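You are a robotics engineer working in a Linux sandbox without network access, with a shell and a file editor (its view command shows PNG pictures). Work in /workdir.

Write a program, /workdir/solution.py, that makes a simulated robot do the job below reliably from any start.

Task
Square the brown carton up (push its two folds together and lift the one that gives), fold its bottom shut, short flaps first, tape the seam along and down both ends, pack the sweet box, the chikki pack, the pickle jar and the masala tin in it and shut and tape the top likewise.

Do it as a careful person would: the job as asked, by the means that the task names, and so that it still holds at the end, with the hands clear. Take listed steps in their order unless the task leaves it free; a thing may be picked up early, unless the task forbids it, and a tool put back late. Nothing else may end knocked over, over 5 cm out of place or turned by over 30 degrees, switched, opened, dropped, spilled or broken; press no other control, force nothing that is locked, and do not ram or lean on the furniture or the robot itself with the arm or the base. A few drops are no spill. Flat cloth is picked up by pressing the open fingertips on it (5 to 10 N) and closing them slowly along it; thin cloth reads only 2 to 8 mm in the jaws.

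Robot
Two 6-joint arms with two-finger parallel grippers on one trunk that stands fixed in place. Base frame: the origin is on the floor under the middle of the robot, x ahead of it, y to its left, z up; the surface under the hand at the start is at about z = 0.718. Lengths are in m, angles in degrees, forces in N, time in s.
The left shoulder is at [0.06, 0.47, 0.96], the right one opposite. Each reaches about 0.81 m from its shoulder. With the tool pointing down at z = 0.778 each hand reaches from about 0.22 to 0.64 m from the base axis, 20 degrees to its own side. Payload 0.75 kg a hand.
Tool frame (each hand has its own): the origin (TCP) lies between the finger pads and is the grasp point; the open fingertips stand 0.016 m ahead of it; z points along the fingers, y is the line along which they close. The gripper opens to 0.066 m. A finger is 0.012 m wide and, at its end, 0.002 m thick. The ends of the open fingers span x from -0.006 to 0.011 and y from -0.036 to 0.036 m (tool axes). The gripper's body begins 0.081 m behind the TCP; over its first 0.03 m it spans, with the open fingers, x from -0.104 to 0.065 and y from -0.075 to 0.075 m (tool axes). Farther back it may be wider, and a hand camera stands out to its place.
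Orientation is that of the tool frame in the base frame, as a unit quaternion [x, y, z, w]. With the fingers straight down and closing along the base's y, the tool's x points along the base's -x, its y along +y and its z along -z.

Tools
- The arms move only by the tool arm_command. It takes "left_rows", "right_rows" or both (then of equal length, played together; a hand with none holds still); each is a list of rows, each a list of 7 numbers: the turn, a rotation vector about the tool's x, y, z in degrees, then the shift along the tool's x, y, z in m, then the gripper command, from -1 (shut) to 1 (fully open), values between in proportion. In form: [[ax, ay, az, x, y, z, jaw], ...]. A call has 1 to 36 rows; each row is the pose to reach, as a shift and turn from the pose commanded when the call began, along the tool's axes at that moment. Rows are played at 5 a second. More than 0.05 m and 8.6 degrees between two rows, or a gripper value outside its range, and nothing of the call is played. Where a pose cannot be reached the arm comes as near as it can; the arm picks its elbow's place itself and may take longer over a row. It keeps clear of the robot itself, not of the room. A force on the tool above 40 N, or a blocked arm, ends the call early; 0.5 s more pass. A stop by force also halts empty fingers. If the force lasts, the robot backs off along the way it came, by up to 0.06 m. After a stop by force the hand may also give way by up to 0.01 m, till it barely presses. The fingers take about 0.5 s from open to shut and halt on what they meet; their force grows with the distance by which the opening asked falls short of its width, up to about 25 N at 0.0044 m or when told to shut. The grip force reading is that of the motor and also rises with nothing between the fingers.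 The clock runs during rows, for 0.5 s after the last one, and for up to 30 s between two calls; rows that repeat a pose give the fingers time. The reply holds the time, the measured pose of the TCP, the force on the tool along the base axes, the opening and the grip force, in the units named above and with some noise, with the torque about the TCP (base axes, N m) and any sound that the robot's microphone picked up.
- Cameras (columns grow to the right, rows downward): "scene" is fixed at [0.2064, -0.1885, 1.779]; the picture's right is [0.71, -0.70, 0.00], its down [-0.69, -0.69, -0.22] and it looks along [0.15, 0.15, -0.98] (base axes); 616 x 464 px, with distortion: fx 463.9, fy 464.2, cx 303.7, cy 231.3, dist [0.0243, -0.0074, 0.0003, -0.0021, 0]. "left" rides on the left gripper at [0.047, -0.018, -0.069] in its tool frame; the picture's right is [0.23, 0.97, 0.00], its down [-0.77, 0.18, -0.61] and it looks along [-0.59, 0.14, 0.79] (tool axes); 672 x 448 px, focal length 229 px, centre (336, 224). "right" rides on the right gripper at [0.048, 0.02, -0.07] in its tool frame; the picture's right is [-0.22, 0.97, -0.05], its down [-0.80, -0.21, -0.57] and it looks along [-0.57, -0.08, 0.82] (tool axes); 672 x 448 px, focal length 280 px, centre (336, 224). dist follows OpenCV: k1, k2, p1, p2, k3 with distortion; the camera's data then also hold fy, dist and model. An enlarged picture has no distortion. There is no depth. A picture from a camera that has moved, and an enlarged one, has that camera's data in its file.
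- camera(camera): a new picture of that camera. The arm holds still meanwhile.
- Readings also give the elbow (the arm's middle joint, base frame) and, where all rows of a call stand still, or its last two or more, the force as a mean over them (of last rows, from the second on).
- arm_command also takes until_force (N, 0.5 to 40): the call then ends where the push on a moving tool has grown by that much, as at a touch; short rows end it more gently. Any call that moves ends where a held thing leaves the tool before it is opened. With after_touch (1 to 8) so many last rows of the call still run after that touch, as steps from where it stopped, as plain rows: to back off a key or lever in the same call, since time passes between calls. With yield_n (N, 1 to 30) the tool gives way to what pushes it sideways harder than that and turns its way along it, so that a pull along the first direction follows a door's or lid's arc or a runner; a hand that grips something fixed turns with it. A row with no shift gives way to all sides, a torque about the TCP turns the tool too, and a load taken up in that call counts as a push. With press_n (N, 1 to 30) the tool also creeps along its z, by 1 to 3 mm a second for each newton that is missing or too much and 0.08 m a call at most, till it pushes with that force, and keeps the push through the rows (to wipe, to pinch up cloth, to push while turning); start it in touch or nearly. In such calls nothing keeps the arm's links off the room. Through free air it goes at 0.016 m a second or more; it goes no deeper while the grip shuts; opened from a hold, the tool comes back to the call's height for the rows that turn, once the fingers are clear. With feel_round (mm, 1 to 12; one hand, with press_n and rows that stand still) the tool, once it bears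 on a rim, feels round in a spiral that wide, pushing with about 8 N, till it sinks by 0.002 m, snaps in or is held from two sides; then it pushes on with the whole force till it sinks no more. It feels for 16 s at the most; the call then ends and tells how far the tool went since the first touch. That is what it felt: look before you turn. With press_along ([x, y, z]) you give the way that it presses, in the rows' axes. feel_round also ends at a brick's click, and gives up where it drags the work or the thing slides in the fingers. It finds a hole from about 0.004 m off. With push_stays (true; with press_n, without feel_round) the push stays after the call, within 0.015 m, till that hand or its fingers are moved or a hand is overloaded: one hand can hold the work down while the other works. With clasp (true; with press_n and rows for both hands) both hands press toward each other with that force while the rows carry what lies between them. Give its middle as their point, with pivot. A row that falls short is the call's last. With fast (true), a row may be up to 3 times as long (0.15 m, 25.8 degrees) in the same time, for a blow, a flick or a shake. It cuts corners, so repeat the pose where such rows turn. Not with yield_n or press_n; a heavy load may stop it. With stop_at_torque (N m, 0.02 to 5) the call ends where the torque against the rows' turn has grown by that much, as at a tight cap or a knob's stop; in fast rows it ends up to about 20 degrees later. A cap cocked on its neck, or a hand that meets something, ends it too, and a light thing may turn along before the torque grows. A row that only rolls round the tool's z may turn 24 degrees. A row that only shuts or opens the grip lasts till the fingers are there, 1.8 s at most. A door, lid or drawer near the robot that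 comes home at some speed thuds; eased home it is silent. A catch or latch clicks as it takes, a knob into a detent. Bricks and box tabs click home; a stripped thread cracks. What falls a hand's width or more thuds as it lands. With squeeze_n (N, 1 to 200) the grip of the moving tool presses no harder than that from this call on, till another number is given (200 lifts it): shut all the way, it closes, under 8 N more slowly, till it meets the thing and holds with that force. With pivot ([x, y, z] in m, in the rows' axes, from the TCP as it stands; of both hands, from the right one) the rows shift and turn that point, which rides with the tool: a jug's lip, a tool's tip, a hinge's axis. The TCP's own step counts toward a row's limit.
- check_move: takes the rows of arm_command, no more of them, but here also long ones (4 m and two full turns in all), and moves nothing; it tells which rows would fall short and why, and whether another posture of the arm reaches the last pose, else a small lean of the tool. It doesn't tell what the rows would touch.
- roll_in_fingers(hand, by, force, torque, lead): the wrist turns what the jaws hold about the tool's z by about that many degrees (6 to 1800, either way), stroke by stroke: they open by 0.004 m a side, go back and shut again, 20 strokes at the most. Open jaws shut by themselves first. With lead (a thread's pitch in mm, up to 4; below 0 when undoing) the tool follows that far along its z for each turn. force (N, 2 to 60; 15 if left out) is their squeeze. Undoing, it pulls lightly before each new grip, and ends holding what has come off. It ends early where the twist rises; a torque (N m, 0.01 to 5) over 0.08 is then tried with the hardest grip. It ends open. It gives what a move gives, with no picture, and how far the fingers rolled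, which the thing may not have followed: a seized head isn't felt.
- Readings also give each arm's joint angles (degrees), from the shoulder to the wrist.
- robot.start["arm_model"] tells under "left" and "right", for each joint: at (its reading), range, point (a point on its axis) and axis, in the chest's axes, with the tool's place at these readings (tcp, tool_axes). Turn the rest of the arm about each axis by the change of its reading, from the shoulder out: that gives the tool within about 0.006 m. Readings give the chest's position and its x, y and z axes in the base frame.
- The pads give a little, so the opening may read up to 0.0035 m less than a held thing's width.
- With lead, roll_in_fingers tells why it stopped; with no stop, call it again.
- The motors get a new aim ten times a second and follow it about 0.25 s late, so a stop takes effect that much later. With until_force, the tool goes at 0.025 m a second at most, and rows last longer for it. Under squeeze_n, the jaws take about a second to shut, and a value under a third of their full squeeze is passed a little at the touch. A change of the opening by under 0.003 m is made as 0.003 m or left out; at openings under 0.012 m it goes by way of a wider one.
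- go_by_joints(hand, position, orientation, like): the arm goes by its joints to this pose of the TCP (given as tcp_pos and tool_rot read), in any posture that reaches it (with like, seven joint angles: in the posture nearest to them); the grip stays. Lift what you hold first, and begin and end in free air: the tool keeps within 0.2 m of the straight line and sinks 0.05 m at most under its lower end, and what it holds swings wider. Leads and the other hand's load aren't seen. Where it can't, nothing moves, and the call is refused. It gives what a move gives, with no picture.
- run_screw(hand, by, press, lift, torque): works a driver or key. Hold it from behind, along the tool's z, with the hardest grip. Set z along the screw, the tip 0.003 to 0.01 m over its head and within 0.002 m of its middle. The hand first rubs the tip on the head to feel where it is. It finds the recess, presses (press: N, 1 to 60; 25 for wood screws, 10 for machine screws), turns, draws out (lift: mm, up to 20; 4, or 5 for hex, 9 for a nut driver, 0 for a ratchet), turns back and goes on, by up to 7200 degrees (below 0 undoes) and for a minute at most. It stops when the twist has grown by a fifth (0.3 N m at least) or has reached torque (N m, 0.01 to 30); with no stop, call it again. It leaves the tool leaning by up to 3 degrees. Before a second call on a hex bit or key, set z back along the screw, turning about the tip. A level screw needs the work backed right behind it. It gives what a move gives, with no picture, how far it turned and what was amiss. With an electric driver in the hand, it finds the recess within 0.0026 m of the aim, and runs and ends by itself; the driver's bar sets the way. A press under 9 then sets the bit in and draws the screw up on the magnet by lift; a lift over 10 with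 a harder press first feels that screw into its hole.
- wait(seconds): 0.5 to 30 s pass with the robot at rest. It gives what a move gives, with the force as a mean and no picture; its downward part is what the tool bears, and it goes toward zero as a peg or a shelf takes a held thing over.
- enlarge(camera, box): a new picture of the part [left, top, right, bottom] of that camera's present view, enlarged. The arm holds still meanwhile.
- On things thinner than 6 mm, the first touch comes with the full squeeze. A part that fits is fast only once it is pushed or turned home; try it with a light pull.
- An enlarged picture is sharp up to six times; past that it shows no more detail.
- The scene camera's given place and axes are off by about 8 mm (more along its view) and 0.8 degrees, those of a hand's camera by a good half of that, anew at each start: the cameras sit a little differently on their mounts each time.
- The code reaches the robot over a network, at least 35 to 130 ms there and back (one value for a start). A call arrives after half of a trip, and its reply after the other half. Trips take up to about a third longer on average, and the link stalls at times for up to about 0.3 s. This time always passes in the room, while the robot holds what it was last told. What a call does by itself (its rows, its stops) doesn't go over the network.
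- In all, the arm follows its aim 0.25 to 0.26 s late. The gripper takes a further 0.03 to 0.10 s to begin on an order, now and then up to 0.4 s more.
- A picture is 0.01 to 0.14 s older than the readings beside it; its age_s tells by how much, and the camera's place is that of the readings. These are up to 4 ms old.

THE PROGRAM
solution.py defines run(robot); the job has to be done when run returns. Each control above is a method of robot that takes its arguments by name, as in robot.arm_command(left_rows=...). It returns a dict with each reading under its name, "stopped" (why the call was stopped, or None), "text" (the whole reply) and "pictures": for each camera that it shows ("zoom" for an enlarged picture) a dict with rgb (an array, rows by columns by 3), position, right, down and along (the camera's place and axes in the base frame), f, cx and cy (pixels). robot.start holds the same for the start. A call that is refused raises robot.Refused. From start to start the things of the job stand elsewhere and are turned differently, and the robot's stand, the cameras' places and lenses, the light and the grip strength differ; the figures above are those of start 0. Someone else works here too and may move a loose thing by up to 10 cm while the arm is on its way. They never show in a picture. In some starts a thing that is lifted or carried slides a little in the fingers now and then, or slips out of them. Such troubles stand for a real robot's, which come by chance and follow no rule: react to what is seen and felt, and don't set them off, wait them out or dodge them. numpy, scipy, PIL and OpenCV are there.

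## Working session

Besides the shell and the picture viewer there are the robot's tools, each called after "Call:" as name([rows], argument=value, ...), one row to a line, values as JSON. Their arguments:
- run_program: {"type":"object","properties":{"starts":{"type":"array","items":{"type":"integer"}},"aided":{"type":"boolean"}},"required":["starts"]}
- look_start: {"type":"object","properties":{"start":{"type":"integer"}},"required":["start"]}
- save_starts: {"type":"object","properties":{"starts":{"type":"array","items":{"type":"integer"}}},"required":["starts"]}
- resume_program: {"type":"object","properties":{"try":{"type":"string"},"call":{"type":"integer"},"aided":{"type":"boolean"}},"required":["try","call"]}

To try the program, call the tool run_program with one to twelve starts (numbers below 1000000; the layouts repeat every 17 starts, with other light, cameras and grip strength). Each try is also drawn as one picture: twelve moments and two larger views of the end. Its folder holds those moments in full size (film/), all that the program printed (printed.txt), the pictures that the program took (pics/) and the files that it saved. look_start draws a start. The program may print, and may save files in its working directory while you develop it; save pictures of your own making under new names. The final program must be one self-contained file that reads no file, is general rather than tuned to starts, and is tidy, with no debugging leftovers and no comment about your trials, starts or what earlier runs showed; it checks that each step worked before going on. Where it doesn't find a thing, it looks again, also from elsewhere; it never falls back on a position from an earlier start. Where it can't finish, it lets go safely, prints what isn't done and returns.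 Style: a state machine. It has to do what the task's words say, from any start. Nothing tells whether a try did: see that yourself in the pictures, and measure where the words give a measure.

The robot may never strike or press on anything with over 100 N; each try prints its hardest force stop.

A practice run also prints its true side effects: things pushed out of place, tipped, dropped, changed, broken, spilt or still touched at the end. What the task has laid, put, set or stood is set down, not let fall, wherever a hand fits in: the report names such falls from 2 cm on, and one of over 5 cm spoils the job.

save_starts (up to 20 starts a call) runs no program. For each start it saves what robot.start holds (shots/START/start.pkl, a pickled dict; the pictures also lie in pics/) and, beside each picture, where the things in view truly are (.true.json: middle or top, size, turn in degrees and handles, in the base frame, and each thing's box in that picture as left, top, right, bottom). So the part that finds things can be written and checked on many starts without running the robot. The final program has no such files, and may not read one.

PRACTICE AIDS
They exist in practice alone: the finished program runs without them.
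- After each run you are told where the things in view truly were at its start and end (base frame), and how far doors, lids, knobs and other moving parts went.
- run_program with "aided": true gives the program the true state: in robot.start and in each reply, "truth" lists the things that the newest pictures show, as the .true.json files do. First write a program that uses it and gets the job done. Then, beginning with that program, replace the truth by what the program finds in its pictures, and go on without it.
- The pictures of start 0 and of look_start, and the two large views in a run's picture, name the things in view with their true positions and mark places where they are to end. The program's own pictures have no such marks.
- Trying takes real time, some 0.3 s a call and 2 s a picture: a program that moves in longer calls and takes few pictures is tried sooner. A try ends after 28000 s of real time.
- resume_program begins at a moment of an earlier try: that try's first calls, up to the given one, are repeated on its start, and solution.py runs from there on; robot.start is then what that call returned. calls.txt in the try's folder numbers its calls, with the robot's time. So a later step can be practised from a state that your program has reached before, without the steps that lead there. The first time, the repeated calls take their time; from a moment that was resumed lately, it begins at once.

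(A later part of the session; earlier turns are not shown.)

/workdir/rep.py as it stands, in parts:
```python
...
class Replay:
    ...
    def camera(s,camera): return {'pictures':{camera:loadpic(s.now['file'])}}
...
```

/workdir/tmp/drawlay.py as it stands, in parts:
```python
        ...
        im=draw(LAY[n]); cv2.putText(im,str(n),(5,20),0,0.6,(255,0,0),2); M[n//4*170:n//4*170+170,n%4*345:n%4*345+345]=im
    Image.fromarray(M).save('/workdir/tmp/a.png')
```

Call:
run_program(starts=[409,410,411,414,416,417,418,419,420,421,423,424])

```text
start 409: the program ran to its end; ended at 1361 s after 752 calls; force stops 0; side effects: none; picture: runs/080_start409/film.png
truly, at the start (base frame, m): brown carton middle [0.385, -0.137, 0.714], turned -73.0 degrees; sweet box middle [0.473, 0.232, 0.731], turned -130.0 degrees; brown carton inside top [0.337, -0.151, 0.791], turned -73.0 degrees; chikki pack middle [0.352, 0.102, 0.726], turned 86.0 degrees; pickle jar middle [0.338, 0.236, 0.741], turned 166.0 degrees; masala tin middle [0.51, 0.071, 0.734], turned -53.0 degrees; brown carton back wall middle [0.428, -0.28, 0.723], turned to 178.0 degrees (shut 90.0, open 0.0); brown carton back top flap middle [0.518, -0.252, 0.723], turned to 0.0 degrees (shut 90.0, open 0.0); brown carton back bottom flap middle [0.339, -0.307, 0.723], turned to 0.0 degrees (shut 90.0, open 0.0); brown carton front top flap middle [0.474, -0.109, 0.714], turned to 0.0 degrees (shut 90.0, open 0.0); brown carton left wall middle [0.374, -0.103, 0.721], turned to 2.0 degrees (shut 90.0, open 0.0); brown carton left top flap middle [0.46, -0.077, 0.721], turned to 0.0 degrees (shut 90.0, open 0.0); brown carton front bottom flap middle [0.295, -0.164, 0.714], turned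 to 0.0 degrees (shut 90.0, open 0.0); brown carton left bottom flap middle [0.288, -0.129, 0.721], turned to 0.0 degrees (shut 90.0, open 0.0); red tape gun middle [0.523, -0.462, 0.742], turned 29.0 degrees; leaflet middle [0.806, -0.211, 0.845], turned -85.0 degrees
truly, at the end (base frame, m): brown carton middle [0.374, -0.151, 0.77], turned 159.0 degrees; red tape gun middle [0.524, -0.463, 0.742], turned 29.0 degrees
truly, parts that move: brown carton back wall turns from 90 (shut) to 0 (open) degrees: 178 at the start, 45 to 178 on the way, 92.5 at the end; brown carton back top flap turns from 90 (shut) to 0 (open) degrees: 0 at the start, -151.7 to 90.6 on the way, 90.6 at the end; brown carton back bottom flap turns from 90 (shut) to 0 (open) degrees: 0 at the start, -6.9 to 90.5 on the way, 90.1 at the end; brown carton front top flap turns from 90 (shut) to 0 (open) degrees: 0 at the start, -151.2 to 90.6 on the way, 90.6 at the end; brown carton left wall turns from 90 (shut) to 0 (open) degrees: 2 at the start, 2 to 135 on the way, 87.5 at the end; brown carton left top flap turns from 90 (shut) to 0 (open) degrees: 0 at the start, 0 to 172 on the way, 102 at the end; brown carton front bottom flap turns from 90 (shut) to 0 (open) degrees: 0 at the start, -6.6 to 90.5 on the way, 90.1 at the end; brown carton left bottom flap turns from 90 (shut) to 0 (open) degrees: 0 at the start, 0 to 172 on the way, 89.9 at the end
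The carton is packed and taped.

start 410: the program ran to its end; ended at 1302 s after 755 calls; force stops 0; side effects: none; picture: runs/080_start410/film.png
truly, at the start (base frame, m): brown carton middle [0.467, -0.07, 0.713], turned -84.0 degrees; sweet box middle [0.398, 0.142, 0.728], turned 170.0 degrees; brown carton inside top [0.418, -0.075, 0.79], turned -84.0 degrees; chikki pack middle [0.403, 0.253, 0.725], turned 167.0 degrees; pickle jar middle [0.27, 0.347, 0.74], turned 69.0 degrees; masala tin middle [0.287, 0.13, 0.734], turned -77.0 degrees; brown carton left bottom flap middle [0.374, -0.044, 0.719], turned to 0.0 degrees (shut 90.0, open 0.0); brown carton front bottom flap middle [0.374, -0.079, 0.713], turned to 0.0 degrees (shut 90.0, open 0.0); brown carton back bottom flap middle [0.388, -0.228, 0.722], turned to 0.0 degrees (shut 90.0, open 0.0); brown carton left wall middle [0.464, -0.035, 0.719], turned to 2.0 degrees (shut 90.0, open 0.0); brown carton back wall middle [0.482, -0.219, 0.722], turned to 178.0 degrees (shut 90.0, open 0.0); brown carton left top flap middle [0.553, -0.027, 0.719], turned to 0.0 degrees (shut 90.0, open 0.0); brown carton front top flap middle [0.561, -0.061, 0.713], turned to 0.0 degrees (shut 90.0, open 0.0); brown carton back top flap middle [0.575, -0.21, 0.722], turned to 0.0 degrees (shut 90.0, open 0.0); red tape gun middle [0.501, -0.436, 0.74], turned 9.0 degrees
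truly, at the end (base frame, m): brown carton middle [0.379, -0.15, 0.769], turned 159.0 degrees; red tape gun middle [0.502, -0.438, 0.74], turned 9.0 degrees
truly, parts that move: brown carton left bottom flap turns from 90 (shut) to 0 (open) degrees: 0 at the start, 0 to 172 on the way, 89.7 at the end; brown carton front bottom flap turns from 90 (shut) to 0 (open) degrees: 0 at the start, -7 to 90.5 on the way, 90.2 at the end; brown carton back bottom flap turns from 90 (shut) to 0 (open) degrees: 0 at the start, -7.3 to 90.5 on the way, 90.2 at the end; brown carton left wall turns from 90 (shut) to 0 (open) degrees: 2 at the start, 2 to 135 on the way, 87.5 at the end; brown carton back wall turns from 90 (shut) to 0 (open) degrees: 178 at the start, 45 to 178 on the way, 92.4 at the end; brown carton left top flap turns from 90 (shut) to 0 (open) degrees: 0 at the start, -1.2 to 172 on the way, 101.7 at the end; brown carton front top flap turns from 90 (shut) to 0 (open) degrees: 0 at the start, -150.1 to 90.6 on the way, 90.5 at the end; brown carton back top flap turns from 90 (shut) to 0 (open) degrees: 0 at the start, -149.1 to 90.6 on the way, 90.6 at the end
clear_table: the sweet box has been moved
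The carton is packed and taped.

start 411: the program ran to its end; ended at 1385 s after 775 calls; force stops 0; side effects: none; picture: runs/080_start411/film.png
truly, at the start (base frame, m): brown carton middle [0.3, -0.236, 0.719], turned -107.0 degrees; sweet box middle [0.39, 0.087, 0.735], turned 22.0 degrees; brown carton inside top [0.253, -0.221, 0.796], turned -107.0 degrees; chikki pack middle [0.502, 0.004, 0.73], turned -170.0 degrees; pickle jar middle [0.365, 0.273, 0.746], turned 153.0 degrees; masala tin middle [0.415, -0.011, 0.741], turned 92.0 degrees; brown carton back top flap middle [0.345, -0.407, 0.728], turned to 0.0 degrees (shut 90.0, open 0.0); brown carton back wall middle [0.255, -0.379, 0.728], turned to 178.0 degrees (shut 90.0, open 0.0); brown carton front top flap middle [0.389, -0.264, 0.719], turned to 0.0 degrees (shut 90.0, open 0.0); brown carton left top flap middle [0.396, -0.229, 0.726], turned to 0.0 degrees (shut 90.0, open 0.0); brown carton left wall middle [0.31, -0.202, 0.726], turned to 2.0 degrees (shut 90.0, open 0.0); brown carton back bottom flap middle [0.166, -0.351, 0.728], turned to 0.0 degrees (shut 90.0, open 0.0); red tape gun middle [0.34, -0.58, 0.746], turned 1.0 degrees; brown carton front bottom flap middle [0.21, -0.208, 0.719], turned to 0.0 degrees (shut 90.0, open 0.0); brown carton left bottom flap middle [0.224, -0.176, 0.726], turned to 0.0 degrees (shut 90.0, open 0.0); leaflet middle [0.7, -0.212, 0.85], turned -100.0 degrees
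truly, at the end (base frame, m): brown carton middle [0.383, -0.151, 0.775], turned 159.0 degrees; red tape gun middle [0.343, -0.581, 0.746], turned 1.0 degrees
truly, parts that move: brown carton back top flap turns from 90 (shut) to 0 (open) degrees: 0 at the start, -150.2 to 90.6 on the way, 90.6 at the end; brown carton back wall turns from 90 (shut) to 0 (open) degrees: 178 at the start, 45 to 178 on the way, 92.6 at the end; brown carton front top flap turns from 90 (shut) to 0 (open) degrees: 0 at the start, -149.8 to 90.6 on the way, 90.5 at the end; brown carton left top flap turns from 90 (shut) to 0 (open) degrees: 0 at the start, -1.2 to 172 on the way, 102.1 at the end; brown carton left wall turns from 90 (shut) to 0 (open) degrees: 2 at the start, 2 to 135 on the way, 87.4 at the end; brown carton back bottom flap turns from 90 (shut) to 0 (open) degrees: 0 at the start, -5.9 to 90.5 on the way, 90.1 at the end; brown carton front bottom flap turns from 90 (shut) to 0 (open) degrees: 0 at the start, -5.6 to 90.5 on the way, 90.2 at the end; brown carton left bottom flap turns from 90 (shut) to 0 (open) degrees: 0 at the start, 0 to 172 on the way, 89.9 at the end
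clear_table: the masala tin has been moved
The carton is packed and taped.

start 414: the program ran to its end; ended at 1280 s after 737 calls; force stops 0; side effects: none; picture: runs/080_start414/film.png
truly, at the start (base frame, m): brown carton middle [0.367, -0.234, 0.715], turned -87.0 degrees; sweet box middle [0.343, 0.214, 0.732], turned 165.0 degrees; brown carton inside top [0.317, -0.236, 0.792], turned -87.0 degrees; chikki pack middle [0.452, -0.001, 0.729], turned -155.0 degrees; pickle jar middle [0.335, 0.06, 0.744], turned 174.0 degrees; masala tin middle [0.316, -0.046, 0.738], turned 146.0 degrees; brown carton back wall middle [0.375, -0.383, 0.724], turned to 178.0 degrees (shut 90.0, open 0.0); brown carton back bottom flap middle [0.281, -0.389, 0.724], turned to 0.0 degrees (shut 90.0, open 0.0); brown carton back top flap middle [0.469, -0.378, 0.724], turned to 0.0 degrees (shut 90.0, open 0.0); brown carton left wall middle [0.365, -0.199, 0.722], turned to 2.0 degrees (shut 90.0, open 0.0); brown carton front bottom flap middle [0.273, -0.239, 0.715], turned to 0.0 degrees (shut 90.0, open 0.0); brown carton left bottom flap middle [0.275, -0.204, 0.722], turned to 0.0 degrees (shut 90.0, open 0.0); brown carton front top flap middle [0.46, -0.228, 0.715], turned to 0.0 degrees (shut 90.0, open 0.0); brown carton left top flap middle [0.454, -0.194, 0.722], turned to 0.0 degrees (shut 90.0, open 0.0); leaflet middle [0.686, -0.353, 0.846], turned -100.0 degrees; red tape gun middle [0.32, -0.668, 0.742], turned 67.0 degrees
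truly, at the end (base frame, m): brown carton middle [0.385, -0.145, 0.771], turned 160.0 degrees; red tape gun middle [0.322, -0.674, 0.742], turned 69.0 degrees
truly, parts that move: brown carton back wall turns from 90 (shut) to 0 (open) degrees: 178 at the start, 45 to 178 on the way, 92.6 at the end; brown carton back bottom flap turns from 90 (shut) to 0 (open) degrees: 0 at the start, -7.6 to 90.5 on the way, 90.1 at the end; brown carton back top flap turns from 90 (shut) to 0 (open) degrees: 0 at the start, -150.6 to 90.7 on the way, 90.6 at the end; brown carton left wall turns from 90 (shut) to 0 (open) degrees: 2 at the start, 2 to 135 on the way, 87.4 at the end; brown carton front bottom flap turns from 90 (shut) to 0 (open) degrees: 0 at the start, -6.5 to 90.5 on the way, 90.1 at the end; brown carton left bottom flap turns from 90 (shut) to 0 (open) degrees: 0 at the start, 0 to 172 on the way, 89.8 at the end; brown carton front top flap turns from 90 (shut) to 0 (open) degrees: 0 at the start, -149.7 to 90.6 on the way, 90.5 at the end; brown carton left top flap turns from 90 (shut) to 0 (open) degrees: 0 at the start, -1.3 to 172 on the way, 101.9 at the end
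clear_table: a move was stopped: stopped in row 5 (left hand): the held thing left the tool; the commanded pose is now the measured one
The carton is packed and taped.

start 416: the program ran to its end; ended at 1484 s after 833 calls; force stops 0; side effects: none; picture: runs/080_start416/film.png
truly, at the start (base frame, m): sweet box middle [0.403, 0.234, 0.741], turned -42.0 degrees; brown carton inside top [0.441, -0.178, 0.801], turned -106.0 degrees; chikki pack middle [0.501, 0.071, 0.736], turned -10.0 degrees; pickle jar middle [0.513, -0.029, 0.753], turned -113.0 degrees; masala tin middle [0.311, 0.059, 0.744], turned -114.0 degrees; brown carton back wall middle [0.448, -0.336, 0.733], turned to 178.0 degrees (shut 90.0, open 0.0); brown carton back bottom flap middle [0.358, -0.31, 0.733], turned to 0.0 degrees (shut 90.0, open 0.0); brown carton back top flap middle [0.539, -0.361, 0.733], turned to 0.0 degrees (shut 90.0, open 0.0); brown carton left wall middle [0.499, -0.158, 0.731], turned to 2.0 degrees (shut 90.0, open 0.0); brown carton front bottom flap middle [0.399, -0.166, 0.724], turned to 0.0 degrees (shut 90.0, open 0.0); brown carton left bottom flap middle [0.412, -0.133, 0.731], turned to 0.0 degrees (shut 90.0, open 0.0); brown carton front top flap middle [0.579, -0.217, 0.724], turned to 0.0 degrees (shut 90.0, open 0.0); brown carton left top flap middle [0.585, -0.182, 0.731], turned to 0.0 degrees (shut 90.0, open 0.0); leaflet middle [0.78, -0.219, 0.855], turned -104.0 degrees; red tape gun middle [0.487, -0.589, 0.751], turned -1.0 degrees
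truly, at the end (base frame, m): brown carton middle [0.373, -0.148, 0.78], turned 162.0 degrees; red tape gun middle [0.496, -0.641, 0.751], turned -2.0 degrees
truly, parts that move: brown carton back wall turns from 90 (shut) to 0 (open) degrees: 178 at the start, 45 to 178 on the way, 92.6 at the end; brown carton back bottom flap turns from 90 (shut) to 0 (open) degrees: 0 at the start, -6.6 to 90.5 on the way, 90.2 at the end; brown carton back top flap turns from 90 (shut) to 0 (open) degrees: 0 at the start, -150.9 to 90.6 on the way, 90.6 at the end; brown carton left wall turns from 90 (shut) to 0 (open) degrees: 2 at the start, 2 to 135 on the way, 87.4 at the end; brown carton front bottom flap turns from 90 (shut) to 0 (open) degrees: 0 at the start, -6.2 to 90.5 on the way, 90.2 at the end; brown carton left bottom flap turns from 90 (shut) to 0 (open) degrees: 0 at the start, 0 to 172 on the way, 89.9 at the end; brown carton front top flap turns from 90 (shut) to 0 (open) degrees: 0 at the start, -149.5 to 90.6 on the way, 90.5 at the end; brown carton left top flap turns from 90 (shut) to 0 (open) degrees: 0 at the start, -0.5 to 172 on the way, 102 at the end
tape: a move was stopped: stopped in row 33 (right hand): the held thing left the tool; the commanded pose is now the measured one
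take_gun: the tape gun has been moved
The carton is packed and taped.

start 417: the program ran to its end; ended at 2355 s after 1199 calls; force stops 0; side effects: parcel masala on the floor; parcel masala was dropped, not set down; picture: runs/080_start417/film.png
truly, at the start (base frame, m): brown carton middle [0.404, -0.128, 0.723], turned -53.0 degrees; sweet box middle [0.448, 0.233, 0.741], turned 128.0 degrees; brown carton inside top [0.364, -0.158, 0.8], turned -53.0 degrees; chikki pack middle [0.581, 0.071, 0.737], turned -64.0 degrees; pickle jar middle [0.313, 0.077, 0.748], turned 162.0 degrees; masala tin middle [0.342, 0.239, 0.746], turned -35.0 degrees; brown carton left wall middle [0.382, -0.1, 0.73], turned to 2.0 degrees (shut 90.0, open 0.0); brown carton left bottom flap middle [0.311, -0.155, 0.73], turned to 0.0 degrees (shut 90.0, open 0.0); brown carton front bottom flap middle [0.329, -0.185, 0.723], turned to 0.0 degrees (shut 90.0, open 0.0); brown carton back wall middle [0.494, -0.248, 0.733], turned to 178.0 degrees (shut 90.0, open 0.0); brown carton left top flap middle [0.454, -0.046, 0.73], turned to 0.0 degrees (shut 90.0, open 0.0); brown carton back bottom flap middle [0.419, -0.305, 0.733], turned to 0.0 degrees (shut 90.0, open 0.0); brown carton front top flap middle [0.478, -0.072, 0.723], turned to 0.0 degrees (shut 90.0, open 0.0); brown carton back top flap middle [0.569, -0.191, 0.733], turned to 0.0 degrees (shut 90.0, open 0.0); red tape gun middle [0.356, -0.467, 0.751], turned -58.0 degrees; leaflet middle [0.768, -0.317, 0.854], turned -102.0 degrees
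truly, at the end (base frame, m): brown carton middle [0.352, -0.039, 0.779], turned 160.0 degrees; sweet box middle [0.366, 0.042, 0.746], turned -111.0 degrees; brown carton inside top [0.379, 0.033, 0.729], turned 160.0 degrees; chikki pack middle [0.433, 0.014, 0.744], turned -110.0 degrees; pickle jar middle [0.388, 0.065, 0.791], turned 109.0 degrees; masala tin middle [-0.834, -0.05, 0.026], turned -136.0 degrees; red tape gun middle [0.409, -0.523, 0.751], turned -39.0 degrees; brown carton back top flap middle [0.412, 0.143, 0.843], turned to -77.7 degrees (shut 90.0, open 0.0); leaflet middle [0.768, -0.317, 0.854], turned -102.0 degrees
truly, parts that move: brown carton left wall turns from 90 (shut) to 0 (open) degrees: 2 at the start, 2 to 135 on the way, 87.4 at the end; brown carton left bottom flap turns from 90 (shut) to 0 (open) degrees: 0 at the start, 0 to 172 on the way, 89.9 at the end; brown carton front bottom flap turns from 90 (shut) to 0 (open) degrees: 0 at the start, -6.2 to 90.5 on the way, 90.2 at the end; brown carton back wall turns from 90 (shut) to 0 (open) degrees: 178 at the start, 45 to 178 on the way, 92.6 at the end; brown carton left top flap turns from 90 (shut) to 0 (open) degrees: 0 at the start, -0.5 to 0 on the way, -0.5 at the end; brown carton back bottom flap turns from 90 (shut) to 0 (open) degrees: 0 at the start, -7 to 90.5 on the way, 90.2 at the end; brown carton front top flap turns from 90 (shut) to 0 (open) degrees: 0 at the start, -151.6 to 2 on the way, -78.4 at the end; brown carton back top flap turns from 90 (shut) to 0 (open) degrees: 0 at the start, -150.2 to 2.2 on the way, -77.7 at the end
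clear_table: a move was stopped: stopped in row 1 (left hand): the held thing left the tool; the commanded pose is now the measured one
pack: the masala tin is not in the jaws
pack: the masala tin is not to be found
pack: the masala tin is not to be found
pack: the masala tin is not to be found
pack: the masala tin is not to be found
pack: the masala tin is not to be found
pack: the masala tin is not to be found
pack: the masala tin is not to be found
pack: the masala tin is not to be found
pack: the masala tin is not to be found
pack: the masala tin is not to be found
pack: the masala tin is not to be found
pack: the masala tin is not to be found
Not done: pack the masala tin, tape the top, put the tape gun back

start 418: the program ran to its end; ended at 1441 s after 864 calls; force stops 0; side effects: none; picture: runs/080_start418/film.png
truly, at the start (base frame, m): sweet box middle [0.659, 0.233, 0.744], turned 91.0 degrees; brown carton inside top [0.474, -0.138, 0.804], turned -139.0 degrees; chikki pack middle [0.377, 0.261, 0.74], turned -86.0 degrees; pickle jar middle [0.557, 0.279, 0.754], turned -74.0 degrees; masala tin middle [0.445, 0.037, 0.747], turned -119.0 degrees; brown carton back bottom flap middle [0.332, -0.203, 0.736], turned to 0.0 degrees (shut 90.0, open 0.0); brown carton back wall middle [0.393, -0.274, 0.736], turned to 178.0 degrees (shut 90.0, open 0.0); brown carton front bottom flap middle [0.445, -0.105, 0.727], turned to 0.0 degrees (shut 90.0, open 0.0); brown carton left bottom flap middle [0.474, -0.085, 0.734], turned to 0.0 degrees (shut 90.0, open 0.0); brown carton back top flap middle [0.455, -0.345, 0.736], turned to 0.0 degrees (shut 90.0, open 0.0); brown carton left wall middle [0.533, -0.153, 0.734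], turned to 2.0 degrees (shut 90.0, open 0.0); brown carton front top flap middle [0.568, -0.247, 0.727], turned to 0.0 degrees (shut 90.0, open 0.0); brown carton left top flap middle [0.592, -0.221, 0.734], turned to 0.0 degrees (shut 90.0, open 0.0); red tape gun middle [0.421, -0.465, 0.754], turned -15.0 degrees
truly, at the end (base frame, m): brown carton middle [0.384, -0.151, 0.783], turned 160.0 degrees; red tape gun middle [0.422, -0.468, 0.754], turned -15.0 degrees
truly, parts that move: brown carton back bottom flap turns from 90 (shut) to 0 (open) degrees: 0 at the start, -7.4 to 90.5 on the way, 90.1 at the end; brown carton back wall turns from 90 (shut) to 0 (open) degrees: 178 at the start, 45 to 178 on the way, 92.6 at the end; brown carton front bottom flap turns from 90 (shut) to 0 (open) degrees: 0 at the start, -6.5 to 90.5 on the way, 90.1 at the end; brown carton left bottom flap turns from 90 (shut) to 0 (open) degrees: 0 at the start, 0 to 172 on the way, 89.8 at the end; brown carton back top flap turns from 90 (shut) to 0 (open) degrees: 0 at the start, -151.1 to 90.6 on the way, 90.6 at the end; brown carton left wall turns from 90 (shut) to 0 (open) degrees: 2 at the start, 2 to 135 on the way, 87.4 at the end; brown carton front top flap turns from 90 (shut) to 0 (open) degrees: 0 at the start, -148 to 90.6 on the way, 90.5 at the end; brown carton left top flap turns from 90 (shut) to 0 (open) degrees: 0 at the start, 0 to 172 on the way, 101.7 at the end
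pack: the chikki pack has been moved
The carton is packed and taped.

start 419: the program ran to its end; ended at 1361 s after 762 calls; force stops 0; side effects: none; picture: runs/080_start419/film.png
truly, at the start (base frame, m): brown carton middle [0.346, -0.01, 0.728], turned -89.0 degrees; sweet box middle [0.388, 0.322, 0.746], turned 62.0 degrees; brown carton inside top [0.296, -0.011, 0.805], turned -89.0 degrees; chikki pack middle [0.499, 0.245, 0.741], turned 127.0 degrees; pickle jar middle [0.375, 0.133, 0.756], turned -8.0 degrees; masala tin middle [0.283, 0.173, 0.75], turned -103.0 degrees; brown carton back bottom flap middle [0.255, -0.162, 0.737], turned to 0.0 degrees (shut 90.0, open 0.0); brown carton front bottom flap middle [0.252, -0.012, 0.728], turned to 0.0 degrees (shut 90.0, open 0.0); brown carton back wall middle [0.349, -0.16, 0.737], turned to 178.0 degrees (shut 90.0, open 0.0); brown carton left bottom flap middle [0.255, 0.023, 0.735], turned to 0.0 degrees (shut 90.0, open 0.0); brown carton left wall middle [0.345, 0.025, 0.735], turned to 2.0 degrees (shut 90.0, open 0.0); brown carton back top flap middle [0.443, -0.158, 0.737], turned to 0.0 degrees (shut 90.0, open 0.0); brown carton front top flap middle [0.44, -0.008, 0.728], turned to 0.0 degrees (shut 90.0, open 0.0); brown carton left top flap middle [0.435, 0.027, 0.735], turned to 0.0 degrees (shut 90.0, open 0.0)
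truly, at the end (base frame, m): brown carton middle [0.381, -0.148, 0.784], turned 159.0 degrees; red tape gun middle [0.514, -0.403, 0.755], turned 52.0 degrees
truly, parts that move: brown carton back bottom flap turns from 90 (shut) to 0 (open) degrees: 0 at the start, -5.5 to 90.5 on the way, 90.1 at the end; brown carton front bottom flap turns from 90 (shut) to 0 (open) degrees: 0 at the start, -6 to 90.5 on the way, 90 at the end; brown carton back wall turns from 90 (shut) to 0 (open) degrees: 178 at the start, 45 to 178 on the way, 92.5 at the end; brown carton left bottom flap turns from 90 (shut) to 0 (open) degrees: 0 at the start, 0 to 172 on the way, 89.7 at the end; brown carton left wall turns from 90 (shut) to 0 (open) degrees: 2 at the start, 2 to 135 on the way, 87.5 at the end; brown carton back top flap turns from 90 (shut) to 0 (open) degrees: 0 at the start, -151.1 to 90.6 on the way, 90.6 at the end; brown carton front top flap turns from 90 (shut) to 0 (open) degrees: 0 at the start, -150.9 to 90.7 on the way, 90.6 at the end; brown carton left top flap turns from 90 (shut) to 0 (open) degrees: 0 at the start, -4.7 to 172 on the way, 102.3 at the end
The carton is packed and taped.

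start 420: the program ran to its end; ended at 1309 s after 728 calls; force stops 0; side effects: none; picture: runs/080_start420/film.png
truly, at the start (base frame, m): brown carton middle [0.365, -0.094, 0.731], turned -38.0 degrees; sweet box middle [0.495, 0.121, 0.747], turned 17.0 degrees; brown carton inside top [0.334, -0.133, 0.808], turned -38.0 degrees; chikki pack middle [0.457, 0.24, 0.743], turned 83.0 degrees; pickle jar middle [0.375, 0.214, 0.759], turned 87.0 degrees; masala tin middle [0.323, 0.075, 0.754], turned -172.0 degrees; brown carton back bottom flap middle [0.424, -0.261, 0.74], turned to 0.0 degrees (shut 90.0, open 0.0); brown carton front bottom flap middle [0.307, -0.168, 0.731], turned to 0.0 degrees (shut 90.0, open 0.0); brown carton left bottom flap middle [0.281, -0.143, 0.738], turned to 0.0 degrees (shut 90.0, open 0.0); brown carton back wall middle [0.482, -0.187, 0.74], turned to 178.0 degrees (shut 90.0, open 0.0); brown carton left wall middle [0.337, -0.073, 0.738], turned to 2.0 degrees (shut 90.0, open 0.0); brown carton back top flap middle [0.54, -0.113, 0.74], turned to 0.0 degrees (shut 90.0, open 0.0); brown carton front top flap middle [0.423, -0.021, 0.731], turned to 0.0 degrees (shut 90.0, open 0.0); brown carton left top flap middle [0.393, -0.002, 0.738], turned to 0.0 degrees (shut 90.0, open 0.0); red tape gun middle [0.427, -0.56, 0.758], turned 20.0 degrees
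truly, at the end (base frame, m): brown carton middle [0.379, -0.153, 0.787], turned 159.0 degrees; red tape gun middle [0.429, -0.562, 0.758], turned 21.0 degrees
truly, parts that move: brown carton back bottom flap turns from 90 (shut) to 0 (open) degrees: 0 at the start, -7.2 to 90.5 on the way, 90.1 at the end; brown carton front bottom flap turns from 90 (shut) to 0 (open) degrees: 0 at the start, -6.9 to 90.5 on the way, 90 at the end; brown carton left bottom flap turns from 90 (shut) to 0 (open) degrees: 0 at the start, 0 to 172 on the way, 89.7 at the end; brown carton back wall turns from 90 (shut) to 0 (open) degrees: 178 at the start, 45 to 178 on the way, 92.5 at the end; brown carton left wall turns from 90 (shut) to 0 (open) degrees: 2 at the start, 2 to 135 on the way, 87.5 at the end; brown carton back top flap turns from 90 (shut) to 0 (open) degrees: 0 at the start, -151.3 to 90.7 on the way, 90.6 at the end; brown carton front top flap turns from 90 (shut) to 0 (open) degrees: 0 at the start, -148.8 to 90.6 on the way, 90.5 at the end; brown carton left top flap turns from 90 (shut) to 0 (open) degrees: 0 at the start, -0.9 to 172 on the way, 102 at the end
clear_table: the sweet box has been moved
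The carton is packed and taped.

start 421: the program ran to its end; ended at 1417 s after 810 calls; force stops 0; side effects: none; picture: runs/080_start421/film.png
truly, at the start (base frame, m): brown carton middle [0.452, -0.009, 0.727], turned -82.0 degrees; sweet box middle [0.499, 0.338, 0.744], turned 19.0 degrees; brown carton inside top [0.403, -0.016, 0.804], turned -82.0 degrees; chikki pack middle [0.317, 0.322, 0.74], turned 97.0 degrees; pickle jar middle [0.397, 0.206, 0.752], turned -170.0 degrees; masala tin middle [0.298, 0.195, 0.749], turned -173.0 degrees; brown carton front bottom flap middle [0.359, -0.022, 0.727], turned to 0.0 degrees (shut 90.0, open 0.0); brown carton left bottom flap middle [0.358, 0.013, 0.734], turned to 0.0 degrees (shut 90.0, open 0.0); brown carton back bottom flap middle [0.38, -0.17, 0.736], turned to 0.0 degrees (shut 90.0, open 0.0); brown carton left wall middle [0.447, 0.026, 0.734], turned to 2.0 degrees (shut 90.0, open 0.0); brown carton back wall middle [0.473, -0.157, 0.736], turned to 178.0 degrees (shut 90.0, open 0.0); brown carton left top flap middle [0.536, 0.039, 0.734], turned to 0.0 degrees (shut 90.0, open 0.0); brown carton front top flap middle [0.545, 0.004, 0.727], turned to 0.0 degrees (shut 90.0, open 0.0); brown carton back top flap middle [0.566, -0.144, 0.736], turned to 0.0 degrees (shut 90.0, open 0.0); red tape gun middle [0.492, -0.377, 0.754], turned 27.0 degrees
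truly, at the end (base frame, m): brown carton middle [0.363, -0.111, 0.783], turned 148.0 degrees; red tape gun middle [0.492, -0.376, 0.754], turned 27.0 degrees
truly, parts that move: brown carton front bottom flap turns from 90 (shut) to 0 (open) degrees: 0 at the start, -6.4 to 90.5 on the way, 90 at the end; brown carton left bottom flap turns from 90 (shut) to 0 (open) degrees: 0 at the start, 0 to 172 on the way, 89.7 at the end; brown carton back bottom flap turns from 90 (shut) to 0 (open) degrees: 0 at the start, -7 to 90.6 on the way, 90.2 at the end; brown carton left wall turns from 90 (shut) to 0 (open) degrees: 2 at the start, 2 to 135 on the way, 87.4 at the end; brown carton back wall turns from 90 (shut) to 0 (open) degrees: 178 at the start, 45 to 178 on the way, 92.6 at the end; brown carton left top flap turns from 90 (shut) to 0 (open) degrees: 0 at the start, 0 to 172 on the way, 102 at the end; brown carton front top flap turns from 90 (shut) to 0 (open) degrees: 0 at the start, -150.9 to 90.6 on the way, 90.6 at the end; brown carton back top flap turns from 90 (shut) to 0 (open) degrees: 0 at the start, -152.4 to 90.6 on the way, 90.6 at the end
clear_table: a move was stopped: stopped in row 5 (left hand): the held thing left the tool; the commanded pose is now the measured one
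tape: a move was stopped: stopped in row 12 (right hand): the held thing left the tool; the commanded pose is now the measured one
take_gun: the tape gun has been moved
The carton is packed and taped.

start 423: the program ran to its end; ended at 1292 s after 736 calls; force stops 0; side effects: none; picture: runs/080_start423/film.png
truly, at the start (base frame, m): brown carton middle [0.335, -0.193, 0.727], turned -95.0 degrees; sweet box middle [0.401, 0.081, 0.744], turned -108.0 degrees; brown carton inside top [0.286, -0.189, 0.804], turned -95.0 degrees; chikki pack middle [0.55, 0.261, 0.74], turned -111.0 degrees; pickle jar middle [0.592, 0.032, 0.756], turned 100.0 degrees; masala tin middle [0.318, 0.06, 0.747], turned 114.0 degrees; brown carton back top flap middle [0.416, -0.351, 0.736], turned to 0.0 degrees (shut 90.0, open 0.0); brown carton back wall middle [0.322, -0.342, 0.736], turned to 178.0 degrees (shut 90.0, open 0.0); brown carton front top flap middle [0.429, -0.201, 0.727], turned to 0.0 degrees (shut 90.0, open 0.0); brown carton back bottom flap middle [0.229, -0.334, 0.736], turned to 0.0 degrees (shut 90.0, open 0.0); brown carton left top flap middle [0.428, -0.166, 0.734], turned to 0.0 degrees (shut 90.0, open 0.0); brown carton left wall middle [0.339, -0.158, 0.734], turned to 2.0 degrees (shut 90.0, open 0.0); brown carton front bottom flap middle [0.242, -0.185, 0.727], turned to 0.0 degrees (shut 90.0, open 0.0); brown carton left bottom flap middle [0.249, -0.15, 0.734], turned to 0.0 degrees (shut 90.0, open 0.0); red tape gun middle [0.44, -0.599, 0.754], turned 42.0 degrees
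truly, at the end (base frame, m): brown carton middle [0.376, -0.144, 0.783], turned 160.0 degrees; red tape gun middle [0.441, -0.601, 0.754], turned 42.0 degrees
truly, parts that move: brown carton back top flap turns from 90 (shut) to 0 (open) degrees: 0 at the start, -151.7 to 90.7 on the way, 90.6 at the end; brown carton back wall turns from 90 (shut) to 0 (open) degrees: 178 at the start, 45 to 178 on the way, 92.6 at the end; brown carton front top flap turns from 90 (shut) to 0 (open) degrees: 0 at the start, -150.9 to 90.7 on the way, 90.6 at the end; brown carton back bottom flap turns from 90 (shut) to 0 (open) degrees: 0 at the start, -7.4 to 90.5 on the way, 90.1 at the end; brown carton left top flap turns from 90 (shut) to 0 (open) degrees: 0 at the start, 0 to 172 on the way, 102 at the end; brown carton left wall turns from 90 (shut) to 0 (open) degrees: 2 at the start, 2 to 135 on the way, 87.4 at the end; brown carton front bottom flap turns from 90 (shut) to 0 (open) degrees: 0 at the start, -6.8 to 90.5 on the way, 90.1 at the end; brown carton left bottom flap turns from 90 (shut) to 0 (open) degrees: 0 at the start, 0 to 172 on the way, 89.8 at the end
The carton is packed and taped.

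start 424: the program ran to its end; ended at 1418 s after 781 calls; force stops 0; side effects: none; picture: runs/080_start424/film.png
truly, at the start (base frame, m): brown carton middle [0.394, -0.093, 0.716], turned -82.0 degrees; sweet box middle [0.416, 0.066, 0.732], turned -168.0 degrees; brown carton inside top [0.344, -0.1, 0.793], turned -82.0 degrees; chikki pack middle [0.444, 0.218, 0.728], turned -6.0 degrees; pickle jar middle [0.286, 0.163, 0.744], turned 24.0 degrees; masala tin middle [0.553, 0.075, 0.737], turned -136.0 degrees; brown carton back wall middle [0.414, -0.242, 0.725], turned to 178.0 degrees (shut 90.0, open 0.0); brown carton back bottom flap middle [0.321, -0.255, 0.725], turned to 0.0 degrees (shut 90.0, open 0.0); brown carton front bottom flap middle [0.301, -0.106, 0.716], turned to 0.0 degrees (shut 90.0, open 0.0); brown carton left wall middle [0.389, -0.058, 0.723], turned to 2.0 degrees (shut 90.0, open 0.0); brown carton back top flap middle [0.507, -0.229, 0.725], turned to 0.0 degrees (shut 90.0, open 0.0); brown carton left bottom flap middle [0.3, -0.071, 0.723], turned to 0.0 degrees (shut 90.0, open 0.0); brown carton front top flap middle [0.487, -0.08, 0.716], turned to 0.0 degrees (shut 90.0, open 0.0); brown carton left top flap middle [0.478, -0.046, 0.723], turned to 0.0 degrees (shut 90.0, open 0.0); red tape gun middle [0.585, -0.372, 0.744], turned 10.0 degrees
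truly, at the end (base frame, m): brown carton middle [0.373, -0.154, 0.772], turned 159.0 degrees
truly, parts that move: brown carton back wall turns from 90 (shut) to 0 (open) degrees: 178 at the start, 45 to 178 on the way, 92.6 at the end; brown carton back bottom flap turns from 90 (shut) to 0 (open) degrees: 0 at the start, -6.3 to 90.5 on the way, 90.1 at the end; brown carton front bottom flap turns from 90 (shut) to 0 (open) degrees: 0 at the start, -5.9 to 90.5 on the way, 90.1 at the end; brown carton left wall turns from 90 (shut) to 0 (open) degrees: 2 at the start, 2 to 135 on the way, 87.4 at the end; brown carton back top flap turns from 90 (shut) to 0 (open) degrees: 0 at the start, -152.9 to 90.7 on the way, 90.6 at the end; brown carton left bottom flap turns from 90 (shut) to 0 (open) degrees: 0 at the start, 0 to 172 on the way, 89.9 at the end; brown carton front top flap turns from 90 (shut) to 0 (open) degrees: 0 at the start, -149.4 to 90.6 on the way, 90.5 at the end; brown carton left top flap turns from 90 (shut) to 0 (open) degrees: 0 at the start, 0 to 172 on the way, 102 at the end
clear_table: the masala tin is not in the jaws
The carton is packed and taped.
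```

View /workdir/runs/080_start417/film.png

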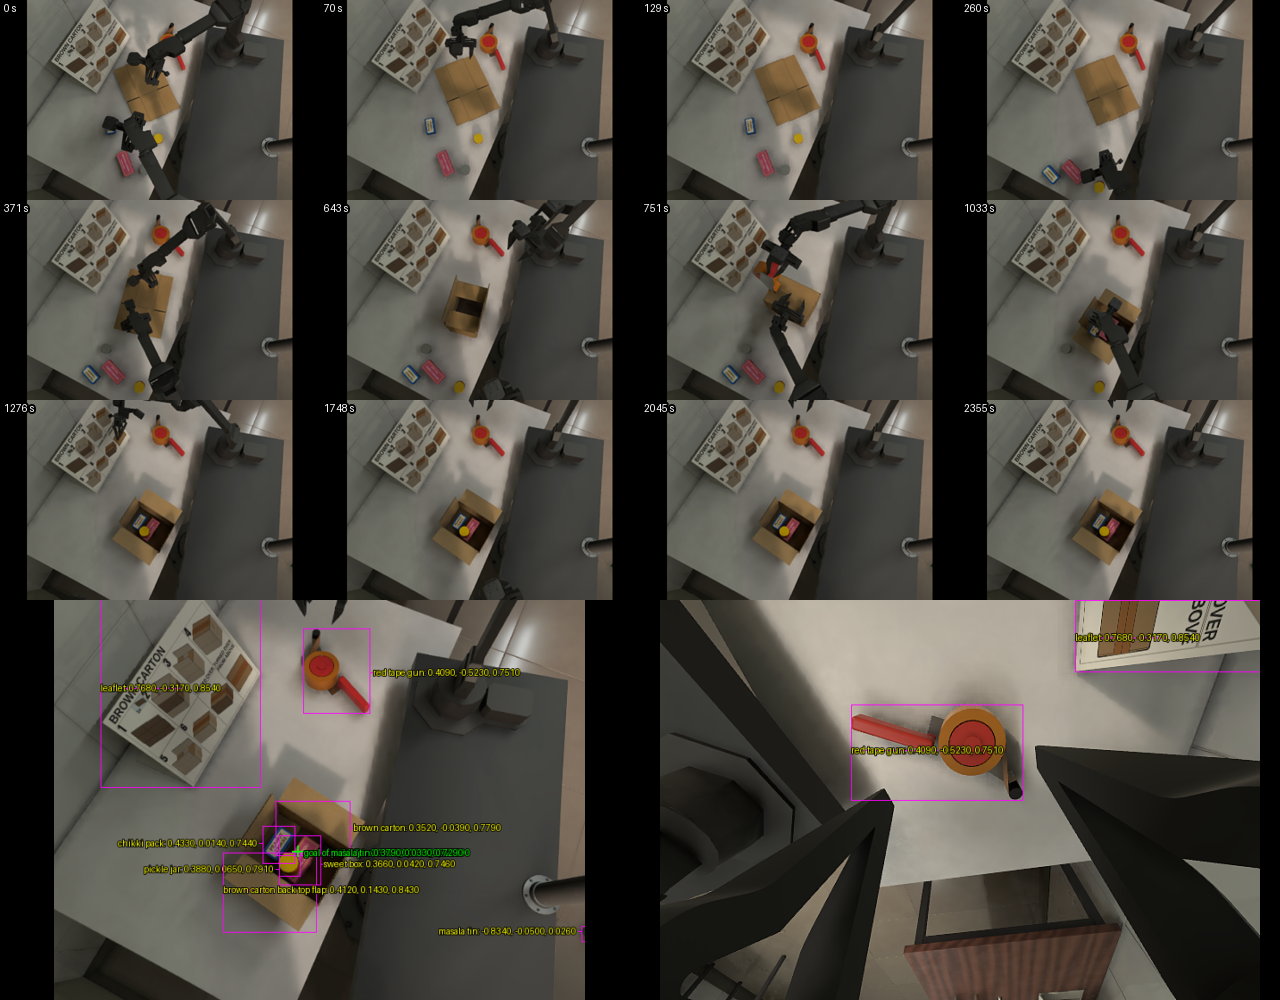

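```bash
cd /workdir; ls runs/080_start417; ls runs/080_start417/pics | grep -v json | head -70 | tr '\n' ' '; sed -n 50,130p runs/080_start417/calls.txt | cut -c1-150
```

```text
calls.txt
film
film.png
pics
printed.txt
solution.py
000_left.png 000_right.png 000_scene.png 006_scene.png 009_left.png 011_left.png 014_left.png 018_left.png 023_left.png 029_left.png 034_left.png 039_left.png 043_right.png 046_right.png 048_right.png 051_right.png 056_right.png 058_right.png 061_right.png 063_right.png 068_left.png 071_left.png 074_zoom.png 077_left.png 080_left.png 090_left.png 097_zoom.png 099_left.png 1000_left.png 1002_right.png 1004_right.png 1006_left.png 1008_left.png 1010_left.png 1012_right.png 1015_right.png 1017_left.png 1019_left.png 1021_left.png 1023_right.png 1026_right.png 102_left.png 1033_zoom.png 1034_left.png 1035_right.png 1038_zoom.png 1039_zoom.png 1040_zoom.png 1041_zoom.png 1042_zoom.png 1044_left.png 1046_left.png 1048_left.png 1050_right.png 1052_right.png 1054_left.png 1056_left.png 1058_left.png 1060_right.png 1063_right.png 1065_left.png 1067_left.png 1069_left.png 1072_right.png 1074_right.png 1081_zoom.png 1082_left.png 1083_right.png 1086_zoom.png 1087_zoom.png 50 113.8 s arm_command
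51 113.9 s camera
52 121.1 s arm_command
53 121.2 s camera
54 128.9 s arm_command
55 129.1 s enlarge
56 135.9 s arm_command
57 136.1 s camera
58 137.9 s arm_command
59 138.9 s arm_command
60 139.1 s camera
61 140.9 s arm_command
62 142.0 s arm_command
63 145.2 s arm_command
64 146.8 s arm_command
65 147.9 s arm_command
66 152.4 s arm_command
67 156.6 s arm_command
68 156.7 s camera
69 158.0 s arm_command
70 159.5 s arm_command
71 160.9 s arm_command
72 162.6 s arm_command
73 166.1 s arm_command
74 166.2 s enlarge
75 171.4 s arm_command
76 171.5 s camera
77 173.3 s arm_command
78 174.4 s arm_command
79 174.6 s camera
80 176.4 s arm_command
81 177.5 s arm_command
82 181.1 s arm_command
83 182.8 s arm_command
84 184.1 s arm_command
85 185.7 s wait
86 187.2 s arm_command
87 188.6 s arm_command
88 190.0 s arm_command
89 192.0 s arm_command
90 192.9 s go_by_joints
91 194.5 s arm_command
92 194.7 s camera
93 196.5 s arm_command
94 197.5 s arm_command
95 198.6 s arm_command
96 199.7 s arm_command
97 199.8 s camera
98 201.6 s arm_command
99 202.7 s arm_command
100 206.1 s arm_command
101 207.8 s arm_command
102 208.8 s arm_command
103 213.9 s arm_command
104 214.0 s camera
105 215.1 s arm_command
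106 216.6 s arm_command
107 218.0 s arm_command
108 219.7 s arm_command
109 223.2 s arm_command
110 224.0 s go_by_joints
111 225.5 s arm_command
112 225.6 s enlarge
113 230.7 s arm_command
114 230.8 s camera
115 232.3 s arm_command
116 232.4 s camera
117 234.1 s arm_command
118 235.2 s arm_command
119 238.4 s arm_command
120 240.1 s arm_command
121 241.1 s arm_command
122 246.4 s arm_command
123 246.5 s camera
124 247.8 s arm_command
125 249.3 s arm_command
126 250.7 s arm_command
127 252.3 s arm_command
128 255.5 s arm_command
129 255.6 s enlarge
130 259.8 s arm_command
```

```bash
cd /workdir && awk '$2>1085 && $2<1175' runs/080_start417/calls.txt | tr '\n' ';'; echo; ls runs/080_start417/pics | grep -v json | sort -n | awk -F_ '$1>540 && $1<680' | tr '\n' ' '; cat runs/080_start417/pics/099_left.json
```

```text
604 1085.4 s arm_command;605 1086.5 s arm_command;606 1088.3 s arm_command;607 1089.4 s arm_command;608 1091.4 s arm_command;609 1093.0 s arm_command;610 1094.5 s arm_command;611 1096.3 s arm_command;612 1097.9 s arm_command;613 1099.4 s arm_command;614 1099.6 s camera;615 1102.7 s arm_command;616 1105.8 s arm_command;617 1105.9 s enlarge;618 1106.1 s camera;619 1106.3 s camera;620 1109.6 s arm_command;621 1112.7 s arm_command;622 1112.8 s enlarge;623 1117.0 s arm_command;624 1117.1 s camera;625 1119.0 s arm_command;626 1120.0 s arm_command;627 1120.2 s camera;628 1122.0 s arm_command;629 1123.1 s arm_command;630 1124.1 s arm_command;631 1127.4 s arm_command;632 1129.0 s wait;633 1130.4 s arm_command;634 1131.9 s arm_command;635 1133.5 s arm_command;636 1138.0 s arm_command;637 1141.1 s arm_command;638 1142.8 s arm_command;639 1142.9 s enlarge;640 1143.0 s camera;641 1143.2 s camera;642 1146.5 s arm_command;643 1149.6 s arm_command;644 1149.8 s enlarge;645 1150.2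 s enlarge;646 1150.6 s enlarge;647 1150.9 s enlarge;648 1151.3 s enlarge;649 1158.5 s arm_command;650 1158.6 s camera;651 1161.0 s arm_command;652 1161.1 s camera;653 1168.1 s arm_command;654 1168.2 s camera;655 1174.3 s arm_command;656 1174.5 s camera;
550_zoom.png 551_left.png 552_right.png 556_zoom.png 573_zoom.png 574_left.png 575_right.png 576_zoom.png 577_left.png 578_right.png 581_zoom.png 583_left.png 586_left.png 594_left.png 603_left.png 606_zoom.png 607_left.png 608_right.png 611_zoom.png 613_left.png 618_left.png 627_left.png 637_left.png 640_zoom.png 641_left.png 642_right.png 645_zoom.png 647_left.png 650_left.png 657_left.png 669_left.png 672_zoom.png 673_left.png 674_right.png 677_zoom.png 679_left.png {"position": [0.5149, 0.172, 0.8807], "right": [0.7214, 0.6845, -0.1052], "down": [0.328, -0.2039, 0.9224], "along": [0.6099, -0.7, -0.3716], "f": 256.6, "cx": 336.0, "cy": 224.0, "age_s": 0.048}
```

```bash
cd /workdir && ls runs/080_start417/pics | grep -v json | sort -n | awk -F_ '$1>=676 && $1<712' | tr '\n' ' '; cat > mp.py <<'E'
"""python3 mp.py RUN:START name... -> tmp/a.png (program's pictures by file name, brightened)"""
import sys,glob,cv2,numpy as np
r,s=sys.argv[1].split(':'); d=glob.glob(f'/workdir/runs/{int(r):03d}_start{s}')[0]
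ims=[]
for n in sys.argv[2:]:
    f=glob.glob(f'{d}/pics/{int(n):03d}_*.png')[0]; im=cv2.resize(cv2.imread(f),(640,440)); im=np.clip(255*(im/255.)**0.7,0,255).astype(np.uint8)
    cv2.putText(im,f.split('/')[-1],(5,20),0,0.6,(0,255,255),2); ims.append(im)
while len(ims)%2: ims.append(ims[0]*0)
cv2.imwrite('/workdir/tmp/a.png',np.vstack([np.hstack(ims[i:i+2]) for i in range(0,len(ims),2)]))
E
python3 mp.py 80:417 677 679 682 694
```

```text
677_zoom.png 679_left.png 682_left.png 694_zoom.png 695_left.png 696_right.png 700_zoom.png 701_zoom.png 702_zoom.png 703_zoom.png 704_zoom.png 706_left.png 708_left.png 710_left.png 
```

View /workdir/tmp/a.png

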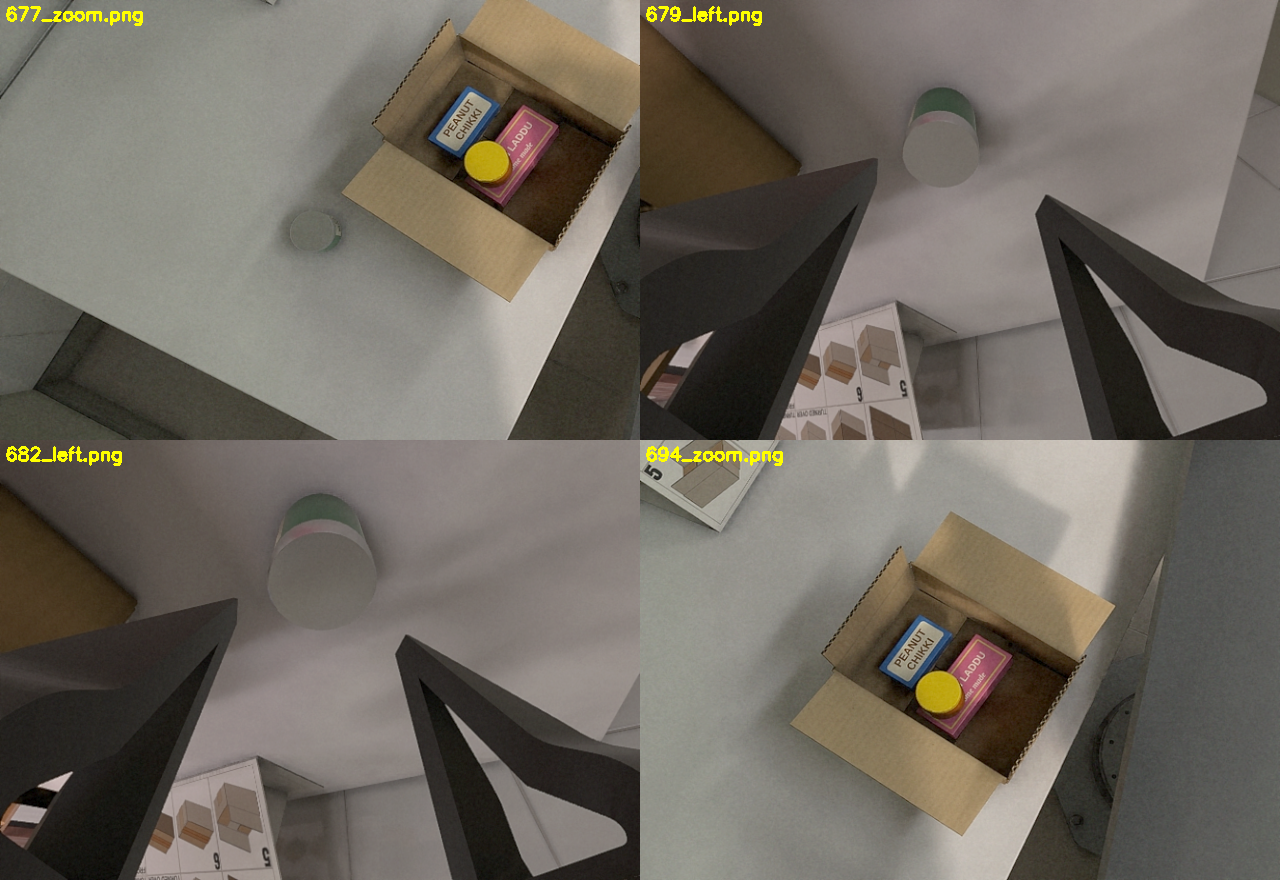

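```bash
cd /workdir && cat > solution.py <<'E'
import numpy as np
def show(tag, r):
    print(tag, r['left_tcp_pos'], r['left_tool_rot'], r['left_grip_width'], r['left_grasp_force'], r['left_wrist_force'], r['stopped'])
    for t in r.get('truth') or []:
        if 'masala' in str(t.get('name', t)): print('   ', t)
def run(robot):
    show('start', robot.start)
    show('pic', robot.camera(camera='left'))
    show('close', robot.arm_command(left_rows=[[0,0,0,0,0,0,-1]]*2, squeeze_n=10))
    show('pic', robot.camera(camera='left'))
    show('pic', robot.camera(camera='scene'))
E
```

```text
(no output)
```

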